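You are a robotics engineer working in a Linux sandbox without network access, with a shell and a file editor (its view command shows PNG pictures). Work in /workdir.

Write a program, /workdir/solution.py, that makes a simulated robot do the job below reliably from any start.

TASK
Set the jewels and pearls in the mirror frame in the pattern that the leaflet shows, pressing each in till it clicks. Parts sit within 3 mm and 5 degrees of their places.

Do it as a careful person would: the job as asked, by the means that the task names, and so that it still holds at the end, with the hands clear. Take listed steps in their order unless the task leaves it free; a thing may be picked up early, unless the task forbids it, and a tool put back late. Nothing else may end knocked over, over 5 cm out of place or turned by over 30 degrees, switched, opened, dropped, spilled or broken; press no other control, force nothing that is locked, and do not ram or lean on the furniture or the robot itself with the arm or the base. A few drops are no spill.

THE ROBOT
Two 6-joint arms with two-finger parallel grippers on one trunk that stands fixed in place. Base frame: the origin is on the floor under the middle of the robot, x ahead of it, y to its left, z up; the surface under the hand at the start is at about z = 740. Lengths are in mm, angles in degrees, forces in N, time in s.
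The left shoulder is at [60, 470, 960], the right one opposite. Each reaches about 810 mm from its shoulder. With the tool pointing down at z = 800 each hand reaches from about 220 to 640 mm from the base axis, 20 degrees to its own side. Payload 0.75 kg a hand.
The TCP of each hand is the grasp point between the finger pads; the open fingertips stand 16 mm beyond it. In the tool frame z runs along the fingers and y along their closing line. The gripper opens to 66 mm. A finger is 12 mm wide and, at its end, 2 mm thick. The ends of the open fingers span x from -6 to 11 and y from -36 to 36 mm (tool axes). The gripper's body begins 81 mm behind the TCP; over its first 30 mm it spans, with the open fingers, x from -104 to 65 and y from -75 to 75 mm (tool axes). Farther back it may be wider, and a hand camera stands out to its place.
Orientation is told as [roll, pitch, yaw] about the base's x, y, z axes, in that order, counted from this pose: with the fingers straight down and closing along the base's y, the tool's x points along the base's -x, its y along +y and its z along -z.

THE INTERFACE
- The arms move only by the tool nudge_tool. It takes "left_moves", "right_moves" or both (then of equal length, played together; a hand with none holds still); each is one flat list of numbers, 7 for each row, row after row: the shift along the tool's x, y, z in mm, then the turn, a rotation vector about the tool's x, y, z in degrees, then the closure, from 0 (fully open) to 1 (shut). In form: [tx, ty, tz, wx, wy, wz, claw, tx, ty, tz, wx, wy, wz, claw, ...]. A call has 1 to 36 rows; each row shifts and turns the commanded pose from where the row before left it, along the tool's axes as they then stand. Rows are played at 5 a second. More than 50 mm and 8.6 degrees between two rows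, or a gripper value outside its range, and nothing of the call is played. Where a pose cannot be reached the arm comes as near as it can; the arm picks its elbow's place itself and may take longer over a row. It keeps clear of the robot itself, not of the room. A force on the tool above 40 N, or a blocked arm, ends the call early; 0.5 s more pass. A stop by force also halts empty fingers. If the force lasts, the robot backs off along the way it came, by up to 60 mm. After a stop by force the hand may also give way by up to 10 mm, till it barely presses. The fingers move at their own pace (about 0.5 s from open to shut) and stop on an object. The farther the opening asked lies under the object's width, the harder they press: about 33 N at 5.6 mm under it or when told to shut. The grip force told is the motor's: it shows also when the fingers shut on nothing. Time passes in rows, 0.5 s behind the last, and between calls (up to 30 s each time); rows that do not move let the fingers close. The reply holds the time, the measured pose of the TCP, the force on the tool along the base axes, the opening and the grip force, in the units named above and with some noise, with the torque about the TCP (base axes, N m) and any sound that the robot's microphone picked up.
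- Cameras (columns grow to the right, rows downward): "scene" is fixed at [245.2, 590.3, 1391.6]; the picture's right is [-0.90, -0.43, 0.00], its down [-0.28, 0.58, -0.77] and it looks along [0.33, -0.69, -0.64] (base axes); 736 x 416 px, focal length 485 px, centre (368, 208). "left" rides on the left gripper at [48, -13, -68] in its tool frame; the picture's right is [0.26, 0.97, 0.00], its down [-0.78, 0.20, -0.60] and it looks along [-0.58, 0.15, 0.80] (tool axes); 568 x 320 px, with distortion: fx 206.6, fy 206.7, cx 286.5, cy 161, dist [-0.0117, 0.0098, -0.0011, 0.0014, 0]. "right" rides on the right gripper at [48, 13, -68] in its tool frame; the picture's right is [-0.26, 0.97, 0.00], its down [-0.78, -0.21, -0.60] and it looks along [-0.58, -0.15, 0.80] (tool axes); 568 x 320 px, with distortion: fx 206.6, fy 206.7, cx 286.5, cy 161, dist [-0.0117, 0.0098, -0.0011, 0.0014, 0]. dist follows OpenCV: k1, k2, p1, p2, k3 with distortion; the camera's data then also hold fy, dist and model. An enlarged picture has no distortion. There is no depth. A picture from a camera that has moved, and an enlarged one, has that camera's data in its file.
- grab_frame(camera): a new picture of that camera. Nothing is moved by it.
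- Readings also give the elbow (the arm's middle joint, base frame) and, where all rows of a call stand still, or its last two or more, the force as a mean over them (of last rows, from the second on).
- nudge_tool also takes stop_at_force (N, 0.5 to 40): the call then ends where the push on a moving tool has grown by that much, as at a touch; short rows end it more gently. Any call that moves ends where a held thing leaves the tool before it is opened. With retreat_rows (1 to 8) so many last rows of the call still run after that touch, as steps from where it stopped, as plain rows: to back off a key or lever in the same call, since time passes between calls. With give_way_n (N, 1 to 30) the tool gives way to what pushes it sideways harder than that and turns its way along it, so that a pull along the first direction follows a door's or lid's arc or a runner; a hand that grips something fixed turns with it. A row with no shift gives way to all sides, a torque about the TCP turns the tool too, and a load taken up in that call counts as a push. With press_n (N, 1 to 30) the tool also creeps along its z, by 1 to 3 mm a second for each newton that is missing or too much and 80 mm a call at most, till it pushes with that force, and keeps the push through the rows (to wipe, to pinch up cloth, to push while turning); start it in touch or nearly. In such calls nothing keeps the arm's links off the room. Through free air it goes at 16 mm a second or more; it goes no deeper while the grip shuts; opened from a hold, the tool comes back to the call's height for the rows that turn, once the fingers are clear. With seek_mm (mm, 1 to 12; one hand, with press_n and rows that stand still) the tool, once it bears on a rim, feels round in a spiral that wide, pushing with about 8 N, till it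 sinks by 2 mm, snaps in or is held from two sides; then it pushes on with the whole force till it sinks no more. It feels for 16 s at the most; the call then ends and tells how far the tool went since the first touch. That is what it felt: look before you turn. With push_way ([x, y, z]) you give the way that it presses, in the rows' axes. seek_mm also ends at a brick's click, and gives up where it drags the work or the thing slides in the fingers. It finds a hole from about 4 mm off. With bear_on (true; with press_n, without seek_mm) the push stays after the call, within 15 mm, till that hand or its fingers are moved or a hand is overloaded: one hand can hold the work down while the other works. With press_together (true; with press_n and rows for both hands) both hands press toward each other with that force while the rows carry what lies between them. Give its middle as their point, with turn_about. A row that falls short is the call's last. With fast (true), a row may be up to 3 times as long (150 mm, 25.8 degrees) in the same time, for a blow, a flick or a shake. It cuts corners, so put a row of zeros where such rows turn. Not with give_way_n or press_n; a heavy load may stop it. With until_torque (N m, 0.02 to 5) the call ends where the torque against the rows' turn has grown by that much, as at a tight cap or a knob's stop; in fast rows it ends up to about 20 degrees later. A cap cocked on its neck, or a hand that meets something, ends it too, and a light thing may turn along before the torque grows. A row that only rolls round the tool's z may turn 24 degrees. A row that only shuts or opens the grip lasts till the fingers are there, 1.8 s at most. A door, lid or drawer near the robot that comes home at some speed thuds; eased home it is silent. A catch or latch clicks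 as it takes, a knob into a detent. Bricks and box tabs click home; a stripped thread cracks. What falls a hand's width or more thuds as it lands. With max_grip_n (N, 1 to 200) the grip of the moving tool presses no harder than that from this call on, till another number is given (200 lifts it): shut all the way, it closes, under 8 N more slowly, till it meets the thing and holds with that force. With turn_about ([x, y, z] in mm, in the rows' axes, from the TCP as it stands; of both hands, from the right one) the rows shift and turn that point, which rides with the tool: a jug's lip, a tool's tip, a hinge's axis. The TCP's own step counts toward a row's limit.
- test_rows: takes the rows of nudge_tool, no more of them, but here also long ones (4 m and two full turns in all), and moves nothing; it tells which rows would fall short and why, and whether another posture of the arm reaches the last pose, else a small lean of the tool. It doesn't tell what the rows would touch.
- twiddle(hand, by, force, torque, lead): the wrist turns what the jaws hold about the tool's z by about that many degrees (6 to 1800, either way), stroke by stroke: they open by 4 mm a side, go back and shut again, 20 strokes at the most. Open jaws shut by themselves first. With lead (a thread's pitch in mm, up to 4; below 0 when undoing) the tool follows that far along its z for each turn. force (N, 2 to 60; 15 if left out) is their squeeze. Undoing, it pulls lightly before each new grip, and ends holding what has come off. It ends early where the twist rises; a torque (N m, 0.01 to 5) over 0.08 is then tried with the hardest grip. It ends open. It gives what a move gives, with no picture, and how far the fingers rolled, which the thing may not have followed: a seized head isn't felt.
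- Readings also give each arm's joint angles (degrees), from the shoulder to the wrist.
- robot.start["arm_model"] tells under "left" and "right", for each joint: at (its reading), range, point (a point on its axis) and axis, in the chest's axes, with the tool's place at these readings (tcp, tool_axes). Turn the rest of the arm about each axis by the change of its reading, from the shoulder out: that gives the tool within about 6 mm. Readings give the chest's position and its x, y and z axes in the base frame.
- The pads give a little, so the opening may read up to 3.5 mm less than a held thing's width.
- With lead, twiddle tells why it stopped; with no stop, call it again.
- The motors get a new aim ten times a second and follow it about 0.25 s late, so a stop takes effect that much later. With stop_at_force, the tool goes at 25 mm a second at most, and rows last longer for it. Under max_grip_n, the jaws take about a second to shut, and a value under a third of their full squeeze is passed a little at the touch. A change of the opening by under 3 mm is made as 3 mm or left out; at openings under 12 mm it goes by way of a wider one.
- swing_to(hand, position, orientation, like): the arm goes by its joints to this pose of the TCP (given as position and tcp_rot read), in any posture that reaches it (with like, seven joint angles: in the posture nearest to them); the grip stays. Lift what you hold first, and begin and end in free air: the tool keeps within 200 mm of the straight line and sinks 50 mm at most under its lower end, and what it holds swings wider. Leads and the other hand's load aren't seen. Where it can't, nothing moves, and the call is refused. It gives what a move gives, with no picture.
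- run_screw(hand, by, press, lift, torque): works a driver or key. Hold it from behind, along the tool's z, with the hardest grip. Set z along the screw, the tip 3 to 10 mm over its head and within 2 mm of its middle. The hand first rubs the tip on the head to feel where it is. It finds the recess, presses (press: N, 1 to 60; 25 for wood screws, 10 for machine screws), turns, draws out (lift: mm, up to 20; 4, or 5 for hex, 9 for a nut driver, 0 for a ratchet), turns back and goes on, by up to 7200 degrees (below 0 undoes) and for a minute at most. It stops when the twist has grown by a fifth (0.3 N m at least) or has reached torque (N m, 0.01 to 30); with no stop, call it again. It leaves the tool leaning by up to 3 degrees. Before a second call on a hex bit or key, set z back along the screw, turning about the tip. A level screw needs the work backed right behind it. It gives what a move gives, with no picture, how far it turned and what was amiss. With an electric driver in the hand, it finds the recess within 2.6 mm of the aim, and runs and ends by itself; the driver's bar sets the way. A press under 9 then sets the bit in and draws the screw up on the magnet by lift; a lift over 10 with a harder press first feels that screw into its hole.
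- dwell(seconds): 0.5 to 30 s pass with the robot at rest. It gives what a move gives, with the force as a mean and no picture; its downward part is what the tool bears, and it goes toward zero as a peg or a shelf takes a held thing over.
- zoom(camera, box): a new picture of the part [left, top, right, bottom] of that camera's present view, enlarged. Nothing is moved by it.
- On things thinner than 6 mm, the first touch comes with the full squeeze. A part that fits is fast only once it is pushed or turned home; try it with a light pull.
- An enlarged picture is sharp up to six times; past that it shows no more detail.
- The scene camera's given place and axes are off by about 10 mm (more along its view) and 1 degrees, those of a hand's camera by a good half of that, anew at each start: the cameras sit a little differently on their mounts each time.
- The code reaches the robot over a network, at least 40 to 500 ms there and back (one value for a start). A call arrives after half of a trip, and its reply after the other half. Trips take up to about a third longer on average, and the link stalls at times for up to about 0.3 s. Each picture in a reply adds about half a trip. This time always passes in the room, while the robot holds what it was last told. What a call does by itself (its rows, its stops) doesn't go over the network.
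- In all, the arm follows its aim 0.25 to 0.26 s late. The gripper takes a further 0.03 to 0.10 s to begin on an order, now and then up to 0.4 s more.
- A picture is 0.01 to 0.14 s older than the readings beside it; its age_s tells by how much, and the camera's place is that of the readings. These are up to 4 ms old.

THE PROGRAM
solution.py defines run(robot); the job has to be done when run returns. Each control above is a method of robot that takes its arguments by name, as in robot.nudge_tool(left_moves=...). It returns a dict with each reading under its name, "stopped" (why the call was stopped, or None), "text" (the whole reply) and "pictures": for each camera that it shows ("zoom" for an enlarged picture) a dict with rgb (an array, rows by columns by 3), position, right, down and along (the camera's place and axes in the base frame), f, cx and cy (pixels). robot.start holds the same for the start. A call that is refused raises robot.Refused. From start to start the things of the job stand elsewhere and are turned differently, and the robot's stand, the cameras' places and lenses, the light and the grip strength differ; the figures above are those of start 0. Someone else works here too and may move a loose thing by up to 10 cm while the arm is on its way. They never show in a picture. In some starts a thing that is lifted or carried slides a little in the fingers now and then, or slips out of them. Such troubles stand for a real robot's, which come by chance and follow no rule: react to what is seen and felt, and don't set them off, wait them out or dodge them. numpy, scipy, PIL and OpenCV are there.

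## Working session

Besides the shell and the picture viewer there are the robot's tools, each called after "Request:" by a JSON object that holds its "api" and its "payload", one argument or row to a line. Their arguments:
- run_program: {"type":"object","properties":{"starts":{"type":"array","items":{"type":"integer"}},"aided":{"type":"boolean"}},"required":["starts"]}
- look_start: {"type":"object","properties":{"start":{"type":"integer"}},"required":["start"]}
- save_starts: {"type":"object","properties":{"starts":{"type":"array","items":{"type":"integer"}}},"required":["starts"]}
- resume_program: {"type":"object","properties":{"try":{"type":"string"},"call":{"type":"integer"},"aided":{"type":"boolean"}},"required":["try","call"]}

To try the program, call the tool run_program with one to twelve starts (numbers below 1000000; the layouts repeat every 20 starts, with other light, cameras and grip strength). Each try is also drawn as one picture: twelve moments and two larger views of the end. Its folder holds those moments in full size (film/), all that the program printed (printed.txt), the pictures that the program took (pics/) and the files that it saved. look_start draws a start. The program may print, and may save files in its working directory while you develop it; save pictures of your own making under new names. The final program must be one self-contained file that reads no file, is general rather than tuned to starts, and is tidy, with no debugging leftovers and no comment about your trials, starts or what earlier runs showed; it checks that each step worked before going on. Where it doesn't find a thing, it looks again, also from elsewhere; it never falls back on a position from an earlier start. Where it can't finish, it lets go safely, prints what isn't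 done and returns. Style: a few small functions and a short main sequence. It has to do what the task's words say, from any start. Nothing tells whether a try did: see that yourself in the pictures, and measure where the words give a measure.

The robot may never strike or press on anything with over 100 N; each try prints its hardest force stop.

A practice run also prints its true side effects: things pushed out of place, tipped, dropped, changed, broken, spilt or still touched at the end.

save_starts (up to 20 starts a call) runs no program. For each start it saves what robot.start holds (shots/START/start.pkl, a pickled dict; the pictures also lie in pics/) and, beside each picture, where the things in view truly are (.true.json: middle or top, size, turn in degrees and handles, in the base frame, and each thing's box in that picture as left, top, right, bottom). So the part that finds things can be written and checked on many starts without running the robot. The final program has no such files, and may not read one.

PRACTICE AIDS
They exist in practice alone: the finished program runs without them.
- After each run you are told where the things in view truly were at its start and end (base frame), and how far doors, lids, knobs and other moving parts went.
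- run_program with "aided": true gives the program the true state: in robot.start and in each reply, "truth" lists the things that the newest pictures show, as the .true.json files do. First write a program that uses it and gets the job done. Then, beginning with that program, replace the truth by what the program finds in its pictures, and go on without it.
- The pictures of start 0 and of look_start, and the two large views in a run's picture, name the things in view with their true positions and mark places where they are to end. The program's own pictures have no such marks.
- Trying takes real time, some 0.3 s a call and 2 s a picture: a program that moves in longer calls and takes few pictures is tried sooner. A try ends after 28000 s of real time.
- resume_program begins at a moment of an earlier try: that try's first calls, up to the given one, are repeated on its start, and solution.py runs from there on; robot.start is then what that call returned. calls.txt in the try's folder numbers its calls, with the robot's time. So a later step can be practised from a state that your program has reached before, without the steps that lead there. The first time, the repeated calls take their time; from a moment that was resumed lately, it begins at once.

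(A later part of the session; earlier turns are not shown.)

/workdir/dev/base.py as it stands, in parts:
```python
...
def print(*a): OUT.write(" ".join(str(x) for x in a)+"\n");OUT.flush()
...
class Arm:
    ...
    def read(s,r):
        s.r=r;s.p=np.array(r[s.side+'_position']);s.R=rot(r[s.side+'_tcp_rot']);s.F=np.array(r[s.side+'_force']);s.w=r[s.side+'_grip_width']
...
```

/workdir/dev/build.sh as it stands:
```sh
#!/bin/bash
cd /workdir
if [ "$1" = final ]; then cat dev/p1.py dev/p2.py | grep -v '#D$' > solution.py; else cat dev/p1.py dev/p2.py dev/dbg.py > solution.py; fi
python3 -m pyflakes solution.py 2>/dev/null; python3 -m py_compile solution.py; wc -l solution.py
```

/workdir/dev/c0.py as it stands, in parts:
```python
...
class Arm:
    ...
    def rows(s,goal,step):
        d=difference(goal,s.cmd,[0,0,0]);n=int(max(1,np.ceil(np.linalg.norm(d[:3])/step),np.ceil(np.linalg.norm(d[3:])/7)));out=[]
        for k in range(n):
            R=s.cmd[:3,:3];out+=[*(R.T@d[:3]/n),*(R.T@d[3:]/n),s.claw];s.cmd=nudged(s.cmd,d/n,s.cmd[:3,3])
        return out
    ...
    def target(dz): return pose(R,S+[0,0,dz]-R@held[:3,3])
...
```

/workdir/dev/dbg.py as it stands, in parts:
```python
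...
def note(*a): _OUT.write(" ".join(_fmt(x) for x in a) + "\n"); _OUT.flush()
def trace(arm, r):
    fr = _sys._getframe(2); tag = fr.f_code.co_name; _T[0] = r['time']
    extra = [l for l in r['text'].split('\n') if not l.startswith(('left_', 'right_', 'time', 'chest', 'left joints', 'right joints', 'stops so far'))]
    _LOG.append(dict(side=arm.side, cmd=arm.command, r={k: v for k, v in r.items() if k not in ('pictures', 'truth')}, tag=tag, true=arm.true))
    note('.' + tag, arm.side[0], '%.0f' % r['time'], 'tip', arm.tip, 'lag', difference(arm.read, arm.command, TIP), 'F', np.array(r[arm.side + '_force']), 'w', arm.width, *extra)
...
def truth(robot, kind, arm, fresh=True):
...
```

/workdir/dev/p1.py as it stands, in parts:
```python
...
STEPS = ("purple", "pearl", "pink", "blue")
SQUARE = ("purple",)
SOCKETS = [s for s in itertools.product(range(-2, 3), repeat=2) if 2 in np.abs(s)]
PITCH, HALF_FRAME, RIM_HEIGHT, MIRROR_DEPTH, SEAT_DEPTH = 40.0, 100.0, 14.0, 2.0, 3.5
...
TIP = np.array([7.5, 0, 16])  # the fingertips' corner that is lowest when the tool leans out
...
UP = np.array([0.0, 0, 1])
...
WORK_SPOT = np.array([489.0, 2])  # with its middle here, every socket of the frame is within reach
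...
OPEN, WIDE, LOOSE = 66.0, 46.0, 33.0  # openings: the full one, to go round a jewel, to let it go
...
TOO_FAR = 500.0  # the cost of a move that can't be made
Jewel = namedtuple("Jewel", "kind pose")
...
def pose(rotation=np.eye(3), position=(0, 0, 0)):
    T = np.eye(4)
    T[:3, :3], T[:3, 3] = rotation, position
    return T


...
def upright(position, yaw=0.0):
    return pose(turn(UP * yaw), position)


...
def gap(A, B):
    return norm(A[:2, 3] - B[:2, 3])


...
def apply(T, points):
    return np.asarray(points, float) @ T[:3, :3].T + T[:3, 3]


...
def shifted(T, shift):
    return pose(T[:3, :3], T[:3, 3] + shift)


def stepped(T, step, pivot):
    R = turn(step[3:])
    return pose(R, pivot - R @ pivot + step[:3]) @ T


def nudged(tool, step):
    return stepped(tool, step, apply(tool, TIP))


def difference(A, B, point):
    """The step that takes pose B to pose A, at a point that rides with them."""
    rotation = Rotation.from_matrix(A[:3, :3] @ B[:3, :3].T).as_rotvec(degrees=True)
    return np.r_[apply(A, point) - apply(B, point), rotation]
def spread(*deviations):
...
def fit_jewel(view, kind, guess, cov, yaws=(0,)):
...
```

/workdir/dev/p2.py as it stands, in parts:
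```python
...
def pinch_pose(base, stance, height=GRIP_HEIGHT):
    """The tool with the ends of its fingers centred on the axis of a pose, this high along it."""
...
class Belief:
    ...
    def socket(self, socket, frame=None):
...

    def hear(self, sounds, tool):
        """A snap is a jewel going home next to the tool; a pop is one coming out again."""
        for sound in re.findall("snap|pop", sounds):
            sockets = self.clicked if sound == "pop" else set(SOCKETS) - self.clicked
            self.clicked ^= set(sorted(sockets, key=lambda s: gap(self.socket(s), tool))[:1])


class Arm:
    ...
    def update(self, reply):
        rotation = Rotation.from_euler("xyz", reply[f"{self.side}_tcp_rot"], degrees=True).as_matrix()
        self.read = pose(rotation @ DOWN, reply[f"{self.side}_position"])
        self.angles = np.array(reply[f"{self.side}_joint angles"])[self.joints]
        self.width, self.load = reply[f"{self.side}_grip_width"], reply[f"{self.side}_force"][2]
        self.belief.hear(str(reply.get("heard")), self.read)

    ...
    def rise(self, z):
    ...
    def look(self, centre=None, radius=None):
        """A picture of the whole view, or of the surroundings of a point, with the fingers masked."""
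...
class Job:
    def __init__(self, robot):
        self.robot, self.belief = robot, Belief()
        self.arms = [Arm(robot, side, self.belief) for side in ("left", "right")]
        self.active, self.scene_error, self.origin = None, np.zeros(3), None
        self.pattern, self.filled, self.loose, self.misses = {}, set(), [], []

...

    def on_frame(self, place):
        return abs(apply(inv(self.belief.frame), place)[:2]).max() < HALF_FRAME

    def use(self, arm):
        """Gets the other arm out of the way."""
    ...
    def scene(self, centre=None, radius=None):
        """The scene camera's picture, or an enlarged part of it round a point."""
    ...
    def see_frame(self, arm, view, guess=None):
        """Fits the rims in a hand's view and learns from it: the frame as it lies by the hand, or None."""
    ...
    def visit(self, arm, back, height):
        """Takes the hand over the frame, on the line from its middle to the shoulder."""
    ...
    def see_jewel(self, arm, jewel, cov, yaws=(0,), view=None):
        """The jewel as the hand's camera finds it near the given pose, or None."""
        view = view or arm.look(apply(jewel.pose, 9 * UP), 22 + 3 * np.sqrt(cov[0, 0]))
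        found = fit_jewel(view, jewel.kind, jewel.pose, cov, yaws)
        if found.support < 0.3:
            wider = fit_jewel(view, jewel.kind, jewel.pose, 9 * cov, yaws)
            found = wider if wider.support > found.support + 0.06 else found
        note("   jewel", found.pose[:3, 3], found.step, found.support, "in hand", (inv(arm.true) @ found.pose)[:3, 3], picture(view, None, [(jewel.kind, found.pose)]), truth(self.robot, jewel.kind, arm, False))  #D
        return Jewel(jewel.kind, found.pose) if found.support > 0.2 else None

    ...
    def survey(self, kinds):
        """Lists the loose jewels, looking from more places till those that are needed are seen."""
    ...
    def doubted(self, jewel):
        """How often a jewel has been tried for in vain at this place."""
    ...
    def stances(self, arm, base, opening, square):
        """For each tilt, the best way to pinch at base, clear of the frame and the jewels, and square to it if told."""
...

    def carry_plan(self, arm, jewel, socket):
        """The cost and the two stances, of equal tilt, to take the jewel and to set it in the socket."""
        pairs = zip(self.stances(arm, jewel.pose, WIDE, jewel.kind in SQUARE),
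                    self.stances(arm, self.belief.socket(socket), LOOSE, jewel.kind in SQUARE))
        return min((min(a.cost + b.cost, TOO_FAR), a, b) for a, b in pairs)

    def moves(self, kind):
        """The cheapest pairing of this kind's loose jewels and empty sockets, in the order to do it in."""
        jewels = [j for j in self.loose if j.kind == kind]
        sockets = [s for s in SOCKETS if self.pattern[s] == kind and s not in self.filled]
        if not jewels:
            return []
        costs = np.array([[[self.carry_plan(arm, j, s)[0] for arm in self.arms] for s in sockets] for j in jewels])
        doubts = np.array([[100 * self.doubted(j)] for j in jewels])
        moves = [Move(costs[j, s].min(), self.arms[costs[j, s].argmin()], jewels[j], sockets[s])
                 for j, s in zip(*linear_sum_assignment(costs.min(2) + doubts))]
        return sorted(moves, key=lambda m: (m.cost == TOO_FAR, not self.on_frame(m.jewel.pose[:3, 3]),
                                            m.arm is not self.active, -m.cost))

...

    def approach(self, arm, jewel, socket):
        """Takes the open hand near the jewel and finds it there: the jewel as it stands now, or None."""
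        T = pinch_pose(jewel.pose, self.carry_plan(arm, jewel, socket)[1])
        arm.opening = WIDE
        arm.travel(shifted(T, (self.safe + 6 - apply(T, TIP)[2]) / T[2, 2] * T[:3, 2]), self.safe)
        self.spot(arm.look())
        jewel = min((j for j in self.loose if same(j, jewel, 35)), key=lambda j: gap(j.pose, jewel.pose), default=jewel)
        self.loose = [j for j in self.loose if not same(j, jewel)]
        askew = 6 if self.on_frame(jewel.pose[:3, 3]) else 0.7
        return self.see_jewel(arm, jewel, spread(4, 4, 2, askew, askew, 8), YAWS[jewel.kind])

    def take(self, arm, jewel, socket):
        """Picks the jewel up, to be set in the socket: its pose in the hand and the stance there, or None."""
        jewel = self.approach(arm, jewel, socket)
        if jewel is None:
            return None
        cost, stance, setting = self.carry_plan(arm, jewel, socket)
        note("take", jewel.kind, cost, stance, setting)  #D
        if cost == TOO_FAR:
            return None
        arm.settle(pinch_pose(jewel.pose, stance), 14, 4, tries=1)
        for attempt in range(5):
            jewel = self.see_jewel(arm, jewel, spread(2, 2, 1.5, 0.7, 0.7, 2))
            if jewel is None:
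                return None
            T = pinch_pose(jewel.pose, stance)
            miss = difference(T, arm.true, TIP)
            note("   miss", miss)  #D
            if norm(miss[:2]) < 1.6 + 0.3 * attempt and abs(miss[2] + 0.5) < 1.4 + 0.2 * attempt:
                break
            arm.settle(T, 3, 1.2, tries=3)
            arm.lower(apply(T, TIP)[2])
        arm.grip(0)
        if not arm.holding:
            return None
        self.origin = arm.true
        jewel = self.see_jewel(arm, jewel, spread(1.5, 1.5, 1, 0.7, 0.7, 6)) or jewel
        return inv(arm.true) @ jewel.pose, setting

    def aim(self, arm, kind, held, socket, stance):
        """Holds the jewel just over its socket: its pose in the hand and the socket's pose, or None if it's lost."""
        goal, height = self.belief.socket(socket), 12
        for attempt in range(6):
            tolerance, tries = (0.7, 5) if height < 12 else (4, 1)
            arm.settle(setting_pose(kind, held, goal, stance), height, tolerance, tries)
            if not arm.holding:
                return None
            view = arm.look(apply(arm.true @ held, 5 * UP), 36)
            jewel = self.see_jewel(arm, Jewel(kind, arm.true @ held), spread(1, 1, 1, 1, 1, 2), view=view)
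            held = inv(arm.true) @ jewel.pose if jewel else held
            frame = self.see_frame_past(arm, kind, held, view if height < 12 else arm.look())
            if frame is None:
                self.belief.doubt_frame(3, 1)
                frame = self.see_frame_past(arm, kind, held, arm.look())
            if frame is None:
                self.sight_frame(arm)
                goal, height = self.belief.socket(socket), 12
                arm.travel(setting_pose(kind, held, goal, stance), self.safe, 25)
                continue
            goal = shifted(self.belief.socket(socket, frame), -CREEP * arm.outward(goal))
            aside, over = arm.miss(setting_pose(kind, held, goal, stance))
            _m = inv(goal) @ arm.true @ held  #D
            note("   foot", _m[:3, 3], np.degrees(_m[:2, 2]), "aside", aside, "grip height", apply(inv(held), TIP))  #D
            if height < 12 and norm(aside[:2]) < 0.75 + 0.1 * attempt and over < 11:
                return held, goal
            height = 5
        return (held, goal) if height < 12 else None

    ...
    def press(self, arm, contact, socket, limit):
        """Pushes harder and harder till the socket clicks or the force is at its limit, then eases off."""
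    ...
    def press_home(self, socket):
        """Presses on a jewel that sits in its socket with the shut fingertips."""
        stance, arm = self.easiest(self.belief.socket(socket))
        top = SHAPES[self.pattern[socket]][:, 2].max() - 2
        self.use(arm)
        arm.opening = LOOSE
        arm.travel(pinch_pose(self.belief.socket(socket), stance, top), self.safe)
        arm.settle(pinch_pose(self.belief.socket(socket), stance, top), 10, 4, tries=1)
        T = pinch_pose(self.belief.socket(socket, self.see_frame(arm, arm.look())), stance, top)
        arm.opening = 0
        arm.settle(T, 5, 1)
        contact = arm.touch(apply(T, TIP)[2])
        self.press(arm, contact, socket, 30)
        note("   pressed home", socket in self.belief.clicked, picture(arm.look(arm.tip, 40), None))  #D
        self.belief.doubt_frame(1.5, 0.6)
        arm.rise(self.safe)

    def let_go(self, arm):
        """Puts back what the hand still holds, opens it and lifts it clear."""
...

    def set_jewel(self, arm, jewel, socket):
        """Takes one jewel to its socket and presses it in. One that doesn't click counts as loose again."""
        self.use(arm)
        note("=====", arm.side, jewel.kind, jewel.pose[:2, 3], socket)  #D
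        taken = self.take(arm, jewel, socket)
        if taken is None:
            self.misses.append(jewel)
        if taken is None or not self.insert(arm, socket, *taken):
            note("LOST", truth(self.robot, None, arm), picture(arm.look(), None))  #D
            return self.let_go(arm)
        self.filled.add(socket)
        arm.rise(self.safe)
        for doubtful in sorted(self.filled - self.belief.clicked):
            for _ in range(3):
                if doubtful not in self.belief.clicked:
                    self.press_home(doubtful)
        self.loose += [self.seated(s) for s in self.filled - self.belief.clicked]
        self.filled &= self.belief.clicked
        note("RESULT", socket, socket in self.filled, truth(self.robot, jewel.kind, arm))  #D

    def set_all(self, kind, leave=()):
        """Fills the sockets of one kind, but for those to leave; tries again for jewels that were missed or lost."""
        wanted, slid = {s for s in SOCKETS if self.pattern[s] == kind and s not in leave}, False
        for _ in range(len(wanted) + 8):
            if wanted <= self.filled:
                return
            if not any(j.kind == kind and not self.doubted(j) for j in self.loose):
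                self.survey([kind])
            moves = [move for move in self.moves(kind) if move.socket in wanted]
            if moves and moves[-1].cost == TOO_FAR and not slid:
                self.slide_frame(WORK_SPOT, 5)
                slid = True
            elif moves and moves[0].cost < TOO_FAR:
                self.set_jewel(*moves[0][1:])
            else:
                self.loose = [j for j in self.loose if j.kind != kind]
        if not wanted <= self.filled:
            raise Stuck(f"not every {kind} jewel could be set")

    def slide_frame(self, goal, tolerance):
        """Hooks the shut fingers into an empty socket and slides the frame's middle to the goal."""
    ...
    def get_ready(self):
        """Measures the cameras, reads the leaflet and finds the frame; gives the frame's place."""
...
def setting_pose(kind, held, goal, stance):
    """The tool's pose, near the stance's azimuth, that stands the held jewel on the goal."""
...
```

```bash
cd /workdir && python3 - <<'E'
p=open('dev/p2.py').read()
def rep(a,b,n=1):
    global p
    assert p.count(a)==n,(a,p.count(a))
    p=p.replace(a,b)
rep('''    def hear(self, sounds, tool):
        """A snap is a jewel going home next to the tool; a pop is one coming out again."""
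        for sound in re.findall("snap|pop", sounds):
            sockets = self.clicked if sound == "pop" else set(SOCKETS) - self.clicked
            self.clicked ^= set(sorted(sockets, key=lambda s: gap(self.socket(s), tool))[:1])
''','''    def hear(self, sounds, tip):
        """A snap is a jewel going home at the fingertips; a pop is one next to them coming out again."""
        for sound in re.findall("snap|pop", sounds):
            sockets = self.clicked if sound == "pop" else set(SOCKETS) - self.clicked
            self.clicked ^= set(sorted(sockets, key=lambda s: gap(self.socket(s), upright(tip)))[:1])
''')
rep('self.belief.hear(str(reply.get("heard")), self.read)','self.belief.hear(str(reply.get("heard")), self.tip)')
rep('''        if found.support < 0.3:
            wider = fit_jewel(view, jewel.kind, jewel.pose, 9 * cov, yaws)
            found = wider if wider.support > found.support + 0.06 else found
''','''        if found.support < 0.45:
            wider = fit_jewel(view, jewel.kind, jewel.pose, 9 * cov, yaws)
            found = wider if wider.support > found.support + 0.08 else found
''')
rep('spread(1, 1, 1, 1, 1, 2), view=view)','spread(0.3, 0.3, 2, 0.7, 0.7, 2), view=view)')
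# carry plan to any target
rep('''    def carry_plan(self, arm, jewel, socket):
        """The cost and the two stances, of equal tilt, to take the jewel and to set it in the socket."""
        pairs = zip(self.stances(arm, jewel.pose, WIDE, jewel.kind in SQUARE),
                    self.stances(arm, self.belief.socket(socket), LOOSE, jewel.kind in SQUARE))
''','''    def carry_plan(self, arm, jewel, target):
        """The cost and the two stances, of equal tilt, to take the jewel and to stand it on the target."""
        pairs = zip(self.stances(arm, jewel.pose, WIDE, jewel.kind in SQUARE),
                    self.stances(arm, target, LOOSE, jewel.kind in SQUARE))
''')
rep('''        costs = np.array([[[self.carry_plan(arm, j, s)[0] for arm in self.arms] for s in sockets] for j in jewels])
        doubts = np.array([[100 * self.doubted(j)] for j in jewels])
''','''        costs = np.array([[[self.carry_plan(arm, j, self.belief.socket(s))[0] for arm in self.arms]
                           for s in sockets] for j in jewels])
        doubts = np.array([[100 * self.doubted(j) + max(0, gap(j.pose, self.belief.frame) - 350)] for j in jewels])
''')
rep('''    def approach(self, arm, jewel, socket):''','''    def approach(self, arm, jewel, target):''')
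rep('T = pinch_pose(jewel.pose, self.carry_plan(arm, jewel, socket)[1])','T = pinch_pose(jewel.pose, self.carry_plan(arm, jewel, target)[1])')
rep('''    def take(self, arm, jewel, socket):
        """Picks the jewel up, to be set in the socket: its pose in the hand and the stance there, or None."""
        jewel = self.approach(arm, jewel, socket)
''','''    def take(self, arm, jewel, target):
        """Picks the jewel up, to be stood on the target: its pose in the hand and the stance there, or None."""
        jewel = self.approach(arm, jewel, target)
''')
rep('cost, stance, setting = self.carry_plan(arm, jewel, socket)','cost, stance, setting = self.carry_plan(arm, jewel, target)')
rep('taken = self.take(arm, jewel, socket)','taken = self.take(arm, jewel, self.belief.socket(socket))')
rep('''        self.origin = arm.true
''','''        self.origin = arm.true
        self.vacated.append(upright(jewel.pose[:3, 3]))
''')
rep('self.pattern, self.filled, self.loose, self.misses = {}, set(), [], []','self.pattern, self.filled, self.loose, self.misses, self.vacated = {}, set(), [], [], []')
rep('''    def on_frame(self, place):
        return abs(apply(inv(self.belief.frame), place)[:2]).max() < HALF_FRAME
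''','''    def on_frame(self, place, margin=0):
        return abs(apply(inv(self.belief.frame), place)[:2]).max() < HALF_FRAME + margin
''')
rep('''    def set_jewel(self, arm, jewel, socket):''','''    def lay_aside(self, jewel):
        """Takes a jewel that lies askew on the frame to a free place on the mat, where it stands upright."""
        spots = [T for T in self.vacated if not self.on_frame(T[:3, 3], 40) and all(gap(T, j.pose) > 45 for j in self.loose)]
        spot, arm = min(itertools.product(spots, self.arms), key=lambda o: self.carry_plan(o[1], jewel, o[0])[0])
        note("===== aside", arm.side, jewel.kind, jewel.pose[:3, 3], spot[:3, 3])  #D
        self.use(arm)
        taken = self.take(arm, jewel, spot)
        if taken is None:
            self.misses.append(jewel)
        else:
            self.origin = setting_pose(jewel.kind, taken[0], spot, taken[1])
            self.loose.append(Jewel(jewel.kind, self.origin @ taken[0]))
        self.let_go(arm)

    def set_jewel(self, arm, jewel, socket):''')
rep('''            if moves and moves[-1].cost == TOO_FAR and not slid:''','''            if moves and self.on_frame(moves[0].jewel.pose[:3, 3]):
                self.lay_aside(moves[0].jewel)
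            elif moves and moves[-1].cost == TOO_FAR and not slid:''')
rep('self.press(arm, contact, socket, 30)','self.press(arm, contact, socket, 28)')
open('dev/p2.py','w').write(p)
E
dev/build.sh; python3 - <<'E'
import glob,re,numpy as np
v=[]
for d in sorted(glob.glob('/workdir/runs/01[123]_start*')):
    L=open(d+'/out.txt').read().split('\n')
    for i,l in enumerate(L):
        if l.startswith('   pressed home True'):
            for m in L[i-6:i]:
                if 'snap' in m: v.append(float(re.search(r'F \[([^\]]*)\]',m).group(1).split()[2]))
print(sorted(v))
E
```

```text
1306 solution.py
[1.1, 8.6, 10.2, 11.1, 11.2, 11.3, 12.3, 12.9, 13.0, 13.1, 13.7, 13.9, 14.0, 14.4, 14.9, 15.3, 15.4, 15.5, 15.8, 16.2, 17.3, 17.4, 17.7, 18.0, 18.5, 19.0, 19.0, 19.5, 19.6, 26.7, 29.6]
```

```bash
cd /workdir && cat > dev/drop.py <<'E'

def _drop_test(robot):
    job = Job(robot); rng = np.random.default_rng(int(abs(robot.start['left_position'][0]) * 10))
    job.get_ready(); job.slide_frame(WORK_SPOT, 9); job.survey(STEPS)
    todo = list(job.loose); rng.shuffle(order := np.arange(len(todo)))
    for n, k in enumerate(order):
        jewel = todo[k]
        if gap(jewel.pose, job.belief.frame) > 400: continue
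        socks = [s for s in SOCKETS if job.pattern[s] == jewel.kind and s not in job.filled]
        cost, arm, s = min(((job.carry_plan(a, jewel, job.belief.socket(s))[0], a, s) for a in job.arms for s in socks), key=lambda o: o[0])
        if cost == TOO_FAR: continue
        if n < 4:
            job.set_jewel(arm, jewel, s); continue
        job.use(arm); note('=====', 'drop', jewel.kind, jewel.pose[:2, 3], s)
        taken = job.take(arm, jewel, job.belief.socket(s))
        if taken is None: job.let_go(arm); continue
        arm.rise(job.safe)
        T = setting_pose(jewel.kind, taken[0], job.belief.socket(s), taken[1])
        above = shifted(T, (job.safe + 4 - apply(T, TIP)[2] + 10) * UP)
        step = difference(nudged(arm.read, difference(above, arm.true, TIP)), arm.command, (0, 0, 0))
        count = int(np.ceil(max(1, norm(step[:3]) / 25, norm(step[3:]) / 7))); at = rng.integers(0, count + 1); rows = []
        for i in range(count):
            R = arm.command[:3, :3]
            rows.append([*(step[:3] / count) @ R, *(step[3:] / count) @ R, 1 if i < at else 0.5])
            arm.command = stepped(arm.command, step / count, arm.command[:3, 3])
        rows += [[0] * 6 + [0.5]] * 6; arm.opening = LOOSE
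        reply = robot.nudge_tool(**{f"{arm.side}_moves": np.ravel(rows).tolist()}); arm.update(reply); trace(arm, reply)
        if reply['stopped']: arm.command = arm.read
        arm.opening = OPEN; arm.rise(job.safe + 40)
        job.spot(arm.look())
        note('DROP', jewel.kind, at, count, truth(robot, None, None))
    job.use(None)
    for y in (0, 250, -250): job.spot(job.scene(np.array([530, y, job.ground]), 210))
    job.spot(job.scene(job.belief.x[:3], 120))
    for arm in job.arms:
        job.use(arm); arm.opening = OPEN
        for back, h in ((50, 90), (0, 90), (80, 130)):
            job.visit(arm, back, h); v = arm.look(); job.see_frame(arm, v); job.spot(v)
    job.use(None)
    note('END', job.belief.x[:4], sorted(job.filled), truth(robot, None, None))
_run = _drop_test
E
cat dev/p1.py dev/p2.py dev/dbg.py dev/drop.py > solution.py; python3 -m py_compile solution.py
```

```text
(no output)
```

Request:
{"api": "run_program", "payload": {
  "starts": [0,1,2,3],
  "aided": true
}}

```text
start 0: the program ran to its end; ended at 634 s after 495 calls; force stops 0; side effects: sg stone12 on the floor; picture: runs/014_start0/film.png
truly, at the start (base frame, mm): square purple jewel middle [485.0, 215.0, 758.0], turned -90.0 degrees; dome pearl middle [615.0, -235.0, 759.0], turned -90.0 degrees; round pink jewel middle [485.0, 275.0, 758.0], turned -90.0 degrees; dome pearl middle [615.0, 275.0, 759.0], turned -90.0 degrees; square purple jewel middle [550.0, 155.0, 758.0], turned -90.0 degrees; round blue jewel middle [550.0, -175.0, 758.0], turned -90.0 degrees; round blue jewel middle [485.0, 155.0, 758.0], turned -90.0 degrees; dome pearl middle [550.0, 275.0, 759.0], turned -90.0 degrees; dome pearl middle [550.0, 215.0, 759.0],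 turned -90.0 degrees; round pink jewel middle [550.0, -295.0, 758.0], turned -90.0 degrees; round pink jewel middle [485.0, -295.0, 758.0], turned -90.0 degrees; square purple jewel middle [615.0, -295.0, 758.0], turned -90.0 degrees; round blue jewel middle [550.0, -235.0, 758.0], turned -90.0 degrees; dome pearl middle [615.0, 155.0, 759.0], turned -90.0 degrees; round blue jewel middle [485.0, -235.0, 758.0], turned -90.0 degrees; square purple jewel middle [615.0, 215.0, 758.0], turned -90.0 degrees
truly, at the end (base frame, mm): square purple jewel middle [393.0, 84.0, 769.0], turned -174.0 degrees; dome pearl middle [566.0, -164.0, 759.0], turned -81.0 degrees; round pink jewel middle [460.0, 173.0, 758.0], turned -141.0 degrees; dome pearl middle [509.0, 286.0, 761.0], turned -57.0 degrees; square purple jewel middle [590.0, 244.0, 758.0], turned 85.0 degrees; round blue jewel middle [404.0, -36.0, 769.0], turned -70.0 degrees; round blue jewel middle [473.0, 132.0, 758.0], turned 154.0 degrees; dome pearl middle [473.0, 91.0, 770.0], turned -111.0 degrees; dome pearl middle [419.0, 28.0, 771.0], turned -114.0 degrees; round pink jewel middle [473.0, -172.0, 758.0], turned -67.0 degrees; round pink jewel middle [518.0, -202.0, 758.0], turned -96.0 degrees; square purple jewel middle [408.0, -76.0, 769.0], turned -84.0 degrees; dome pearl middle [397.0, 2.0, 770.0], turned -4.0 degrees; round blue jewel middle [450.0, -22.0, 773.0], turned 149.0 degrees; square purple jewel middle [552.0, 98.0, 770.0], turned -85.0 degrees; pink t-shirt middle [387.0, 590.0, 762.0], its own corners (two of the hem, then the upper outer ends) [[336.0, 567.0, 743.0], [391.0, 596.0, 742.0], [419.0, 528.0, 741.0], [343.0, 705.0, 741.0]], the middle of its top edge [432.0, 625.0,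 742.0], 22% lying open
CRASH

start 1: the program ran to its end; ended at 668 s after 470 calls; force stops 0; side effects: none; picture: runs/014_start1/film.png
truly, at the start (base frame, mm): square purple jewel middle [485.0, 215.0, 758.0], turned -90.0 degrees; dome pearl middle [615.0, -235.0, 759.0], turned -90.0 degrees; round pink jewel middle [485.0, 275.0, 758.0], turned -90.0 degrees; dome pearl middle [615.0, 275.0, 759.0], turned -90.0 degrees; square purple jewel middle [550.0, 155.0, 758.0], turned -90.0 degrees; round blue jewel middle [550.0, -175.0, 758.0], turned -90.0 degrees; round blue jewel middle [485.0, 155.0, 758.0], turned -90.0 degrees; dome pearl middle [550.0, 275.0, 759.0], turned -90.0 degrees; dome pearl middle [550.0, 215.0, 759.0], turned -90.0 degrees; round pink jewel middle [550.0, -295.0, 758.0], turned -90.0 degrees; round pink jewel middle [485.0, -295.0, 758.0], turned -90.0 degrees; square purple jewel middle [615.0, -295.0, 758.0], turned -90.0 degrees; round blue jewel middle [550.0, -235.0, 758.0], turned -90.0 degrees; dome pearl middle [615.0, 155.0, 759.0], turned -90.0 degrees; round blue jewel middle [485.0, -235.0, 758.0], turned -90.0 degrees; square purple jewel middle [615.0, 215.0, 758.0], turned -90.0 degrees
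truly, at the end (base frame, mm): square purple jewel middle [407.0, 96.0, 769.0], turned -176.0 degrees; dome pearl middle [641.0, -182.0, 759.0], turned -57.0 degrees; round pink jewel middle [498.0, 192.0, 761.0], turned -119.0 degrees; dome pearl middle [411.0, 16.0, 770.0], turned -123.0 degrees; square purple jewel middle [567.0, 106.0, 771.0], turned -93.0 degrees; round blue jewel middle [446.0, -19.0, 770.0], turned -75.0 degrees; round blue jewel middle [475.0, 141.0, 758.0], turned -165.0 degrees; dome pearl middle [620.0, 259.0, 761.0], turned -105.0 degrees; dome pearl middle [486.0, 100.0, 770.0], turned -104.0 degrees; round pink jewel middle [601.0, -277.0, 758.0], turned -50.0 degrees; round pink jewel middle [485.0, -179.0, 758.0], turned -77.0 degrees; square purple jewel middle [499.0, -145.0, 758.0], turned -30.0 degrees; round blue jewel middle [469.0, -161.0, 758.0], turned -73.0 degrees; dome pearl middle [568.0, 65.0, 770.0], turned -100.0 degrees; round blue jewel middle [476.0, -96.0, 758.0], turned -80.0 degrees; square purple jewel middle [623.0, 193.0, 758.0], turned -89.0 degrees

start 2: the program ran to its end; ended at 584 s after 501 calls; force stops 0; side effects: none; picture: runs/014_start2/film.png
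truly, at the start (base frame, mm): square purple jewel middle [485.0, 215.0, 758.0], turned -90.0 degrees; dome pearl middle [615.0, -235.0, 759.0], turned -90.0 degrees; round pink jewel middle [485.0, 275.0, 758.0], turned -90.0 degrees; dome pearl middle [615.0, 275.0, 759.0], turned -90.0 degrees; square purple jewel middle [550.0, 155.0, 758.0], turned -90.0 degrees; round blue jewel middle [550.0, -175.0, 758.0], turned -90.0 degrees; round blue jewel middle [485.0, 155.0, 758.0], turned -90.0 degrees; dome pearl middle [550.0, 275.0, 759.0], turned -90.0 degrees; dome pearl middle [550.0, 215.0, 759.0], turned -90.0 degrees; round pink jewel middle [550.0, -295.0, 758.0], turned -90.0 degrees; round pink jewel middle [485.0, -295.0, 758.0], turned -90.0 degrees; square purple jewel middle [615.0, -295.0, 758.0], turned -90.0 degrees; round blue jewel middle [550.0, -235.0, 758.0], turned -90.0 degrees; dome pearl middle [615.0, 155.0, 759.0], turned -90.0 degrees; round blue jewel middle [485.0, -235.0, 758.0], turned -90.0 degrees; square purple jewel middle [615.0, 215.0, 758.0], turned -90.0 degrees
truly, at the end (base frame, mm): square purple jewel middle [480.0, 168.0, 758.0], turned -114.0 degrees; dome pearl middle [590.0, -180.0, 759.0], turned -73.0 degrees; round pink jewel middle [451.0, 217.0, 758.0], turned -89.0 degrees; dome pearl middle [610.0, 93.0, 759.0], turned 86.0 degrees; square purple jewel middle [531.0, 194.0, 758.0], turned -122.0 degrees; round blue jewel middle [595.0, -150.0, 758.0], turned -30.0 degrees; round blue jewel middle [407.0, 44.0, 769.0], turned -104.0 degrees; dome pearl middle [410.0, 4.0, 770.0], turned -122.0 degrees; dome pearl middle [483.0, 90.0, 770.0], turned -105.0 degrees; round pink jewel middle [552.0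, -181.0, 761.0], turned -86.0 degrees; round pink jewel middle [440.0, -30.0, 773.0], turned -159.0 degrees; square purple jewel middle [470.0, -129.0, 758.0], turned -87.0 degrees; round blue jewel middle [547.0, -158.0, 758.0], turned -70.0 degrees; dome pearl middle [592.0, 165.0, 760.0], turned -152.0 degrees; round blue jewel middle [413.0, -35.0, 769.0], turned -68.0 degrees; square purple jewel middle [434.0, 146.0, 758.0], turned 178.0 degrees

start 3: the program ran to its end; ended at 626 s after 495 calls; force stops 0; side effects: none; picture: runs/014_start3/film.png
truly, at the start (base frame, mm): square purple jewel middle [485.0, 215.0, 758.0], turned -90.0 degrees; dome pearl middle [615.0, -235.0, 759.0], turned -90.0 degrees; round pink jewel middle [485.0, 275.0, 758.0], turned -90.0 degrees; dome pearl middle [615.0, 275.0, 759.0], turned -90.0 degrees; square purple jewel middle [550.0, 155.0, 758.0], turned -90.0 degrees; round blue jewel middle [550.0, -175.0, 758.0], turned -90.0 degrees; round blue jewel middle [485.0, 155.0, 758.0], turned -90.0 degrees; dome pearl middle [550.0, 275.0, 759.0], turned -90.0 degrees; dome pearl middle [550.0, 215.0, 759.0], turned -90.0 degrees; round pink jewel middle [550.0, -295.0, 758.0], turned -90.0 degrees; round pink jewel middle [485.0, -295.0, 758.0], turned -90.0 degrees; square purple jewel middle [615.0, -295.0, 758.0], turned -90.0 degrees; round blue jewel middle [550.0, -235.0, 758.0], turned -90.0 degrees; dome pearl middle [615.0, 155.0, 759.0], turned -90.0 degrees; round blue jewel middle [485.0, -235.0, 758.0], turned -90.0 degrees; square purple jewel middle [615.0, 215.0, 758.0], turned -90.0 degrees
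truly, at the end (base frame, mm): square purple jewel middle [459.0, 147.0, 758.0], turned -125.0 degrees; dome pearl middle [406.0, -8.0, 770.0], turned -59.0 degrees; round pink jewel middle [503.0, 147.0, 758.0], turned -134.0 degrees; dome pearl middle [478.0, 79.0, 770.0], turned -115.0 degrees; square purple jewel middle [568.0, 142.0, 758.0], turned -90.0 degrees; round blue jewel middle [409.0, -48.0, 769.0], turned -71.0 degrees; round blue jewel middle [530.0, 121.0, 758.0], turned -163.0 degrees; dome pearl middle [586.0, 166.0, 761.0], turned 93.0 degrees; dome pearl middle [613.0, 210.0, 760.0], turned -126.0 degrees; round pink jewel middle [546.0, -135.0, 758.0], turned -30.0 degrees; round pink jewel middle [453.0, -84.0, 769.0], turned -69.0 degrees; square purple jewel middle [450.0, -120.0, 758.0], turned -86.0 degrees; round blue jewel middle [549.0, -191.0, 758.0], turned -87.0 degrees; dome pearl middle [643.0, 100.0, 759.0], turned -127.0 degrees; round blue jewel middle [500.0, -212.0, 758.0], turned -89.0 degrees; square purple jewel middle [661.0, 177.0, 758.0], turned 179.0 degrees
```

```bash
cd /workdir; for s in 0 1 2 3; do echo "## $s"; grep -E '^(END|Traceback|.*Error|.*Stuck)' runs/014_start$s/out.txt | cut -c1-700; grep '^DROP' runs/014_start$s/out.txt | tail -1 | cut -c1-600; done; tail -12 runs/014_start0/out.txt | cut -c1-200;  grep -h -E "heard: [^s]" runs/014_start*/out.txt | cut -c1-260 | head -8
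```

```text
## 0
Traceback (most recent call last):
KeyError: 'yaw'
DROP blue 9 12 purp(393,84,769 y-174 t0) pear(566,-164,759 y-81 t0) pink(460,173,758 y-141 t0) pear(509,286,761 y-57 t90) purp(590,244,758 y85 t180) blue(404,-36,769 y-70 t0) blue(473,132,758 y154 t180) pear(473,91,770 y-111 t0) pear(419,28,771 y-114 t11) pink(518,-202,758 y-96 t180) purp(408,-76,769 y-84 t0) pear(397,2,770 y-4 t126) blue(450,-22,773 y149 t90) purp(552,98,770 y-85 t0) fram(496,13,756 y-85 t0) proj(565,-10,744 y-90 t0)
## 1
END [489.2  10.2 765.2   1.6] [(-2, 0), (-2, 2), (0, 2), (2, 1)] purp(407,96,769 y-176 t0) pear(641,-182,759 y-57 t180) pink(498,192,761 y-119 t90) pear(411,16,770 y-123 t0) purp(567,106,771 y-93 t11) blue(446,-19,770 y-75 t0) blue(475,141,758 y-165 t180) pear(620,259,761 y-105 t90) pear(486,100,770 y-104 t0) pink(601,-277,758 y-50 t180) pink(485,-179,758 y-77 t0) purp(499,-145,758 y-30 t0) blue(469,-161,758 y-73 t0) pear(568,65,770 y-100 t0) blue(476,-96,758 y-80 t0) purp(623,193,758 y-89 t0)
DROP pearl 0 14 purp(407,96,769 y-176 t0) pear(641,-182,759 y-57 t180) pink(498,192,761 y-119 t90) pear(411,16,770 y-123 t0) purp(567,106,771 y-93 t11) blue(446,-19,770 y-75 t0) blue(475,141,758 y-165 t180) pear(620,259,761 y-105 t90) pear(486,100,770 y-104 t0) pink(601,-277,758 y-50 t180) pink(485,-179,758 y-77 t0) purp(499,-145,758 y-30 t0) blue(469,-161,758 y-73 t0) pear(568,65,770 y-100 t0) blue(476,-96,758 y-80 t0) purp(623,193,758 y-89 t0)
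## 2
END [488.9   7.6 762.5   3.7] [(-2, -1), (-2, 0), (-2, 1), (0, 2)] purp(480,168,758 y-114 t0) pear(590,-180,759 y-73 t0) pink(451,217,758 y-89 t0) pear(610,93,759 y86 t0) purp(531,194,758 y-122 t0) blue(595,-150,758 y-30 t180) blue(407,44,769 y-104 t0) pear(410,4,770 y-122 t0) pear(483,90,770 y-105 t0) pink(552,-181,761 y-86 t122) pink(440,-30,773 y-159 t90) purp(470,-129,758 y-87 t0) blue(547,-158,758 y-70 t0) pear(592,165,760 y-152 t158) blue(413,-35,769 y-68 t0) purp(434,146,758 y178 t180)
DROP pearl 3 9 purp(480,168,758 y-114 t0) pear(590,-180,759 y-73 t0) pink(451,217,758 y-89 t0) pear(610,93,759 y86 t0) purp(531,194,758 y-122 t0) blue(595,-150,758 y-30 t180) blue(407,44,769 y-104 t0) pear(410,4,770 y-122 t0) pear(483,90,770 y-105 t0) pink(552,-181,761 y-86 t122) pink(440,-30,773 y-159 t90) purp(470,-129,758 y-87 t0) blue(547,-158,758 y-70 t0) pear(592,165,760 y-152 t158) blue(413,-35,769 y-68 t0) purp(434,146,758 y178 t180)
## 3
END [489.2   4.8 762.7   5.9] [(-2, -1), (-2, 0), (-1, -2), (0, 2)] purp(459,147,758 y-125 t0) pear(406,-8,770 y-59 t0) pink(503,147,758 y-134 t180) pear(478,79,770 y-115 t0) purp(568,142,758 y-90 t0) blue(409,-48,769 y-71 t0) blue(530,121,758 y-163 t180) pear(586,166,761 y93 t90) pear(613,210,760 y-126 t126) pink(546,-135,758 y-30 t180) pink(453,-84,769 y-69 t0) purp(450,-120,758 y-86 t0) blue(549,-191,758 y-87 t0) pear(643,100,759 y-127 t180) blue(500,-212,758 y-89 t0) purp(661,177,758 y179 t180)
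DROP purple 11 13 purp(459,147,758 y-125 t0) pear(406,-8,770 y-59 t0) pink(503,147,758 y-134 t180) pear(478,79,770 y-115 t0) purp(568,142,758 y-90 t0) blue(409,-48,769 y-71 t0) blue(530,121,758 y-163 t180) pear(586,166,761 y93 t90) pear(613,210,760 y-126 t126) pink(546,-135,758 y-30 t180) pink(453,-84,769 y-69 t0) purp(450,-120,758 y-86 t0) blue(549,-191,758 y-87 t0) pear(643,100,759 y-127 t180) blue(500,-212,758 y-89 t0) purp(661,177,758 y179 t180)
         ~~~~^^^^^^^^^^^^^^^
  File "solution.py", line 1346, in _drop_test
    note('END', job.belief.x[:4], sorted(job.filled), truth(robot, None, None))
                                                      ~~~~~^^^^^^^^^^^^^^^^^^^
  File "solution.py", line 1286, in truth
    return ' '.join('%s(%d,%d,%d y%d t%s)' % (t['name'].split()[1][:4], *t['centre'], t['yaw'], t.get('tilt')) for t in T)
           ~~~~~~~~^^^^^^^^^^^^^^^^^^^^^^^^^^^^^^^^^^^^^^^^^^^^^^^^^^^^^^^^^^^^^^^^^^^^^^^^^^^^^^^^^^^^^^^^^^^^^^^^^^^^^^^
  File "solution.py", line 1286, in <genexpr>
    return ' '.join('%s(%d,%d,%d y%d t%s)' % (t['name'].split()[1][:4], *t['centre'], t['yaw'], t.get('tilt')) for t in T)
                                                                                      ~^^^^^^^
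KeyError: 'yaw'

.run r 320 tip [404.   35.9 811.6] lag [ 1.2 -2.1  3.   0.1 -0.   0.1] F [-10.2 -14.8   1. ] w 33.30 heard: thud
```

```bash
cd /workdir && sed -i "s/\*t\['centre'\], t\['yaw'\], t.get('tilt'))/*t['centre'], t.get('yaw', 0), t.get('tilt'))/" dev/dbg.py && grep -n "t.get('yaw'" dev/dbg.py | cut -c1-80 && dev/build.sh
```

```text
32:    return ' '.join('%s(%d,%d,%d y%d t%s)' % (t['name'].split()[1][:4], *t['c
1306 solution.py
```

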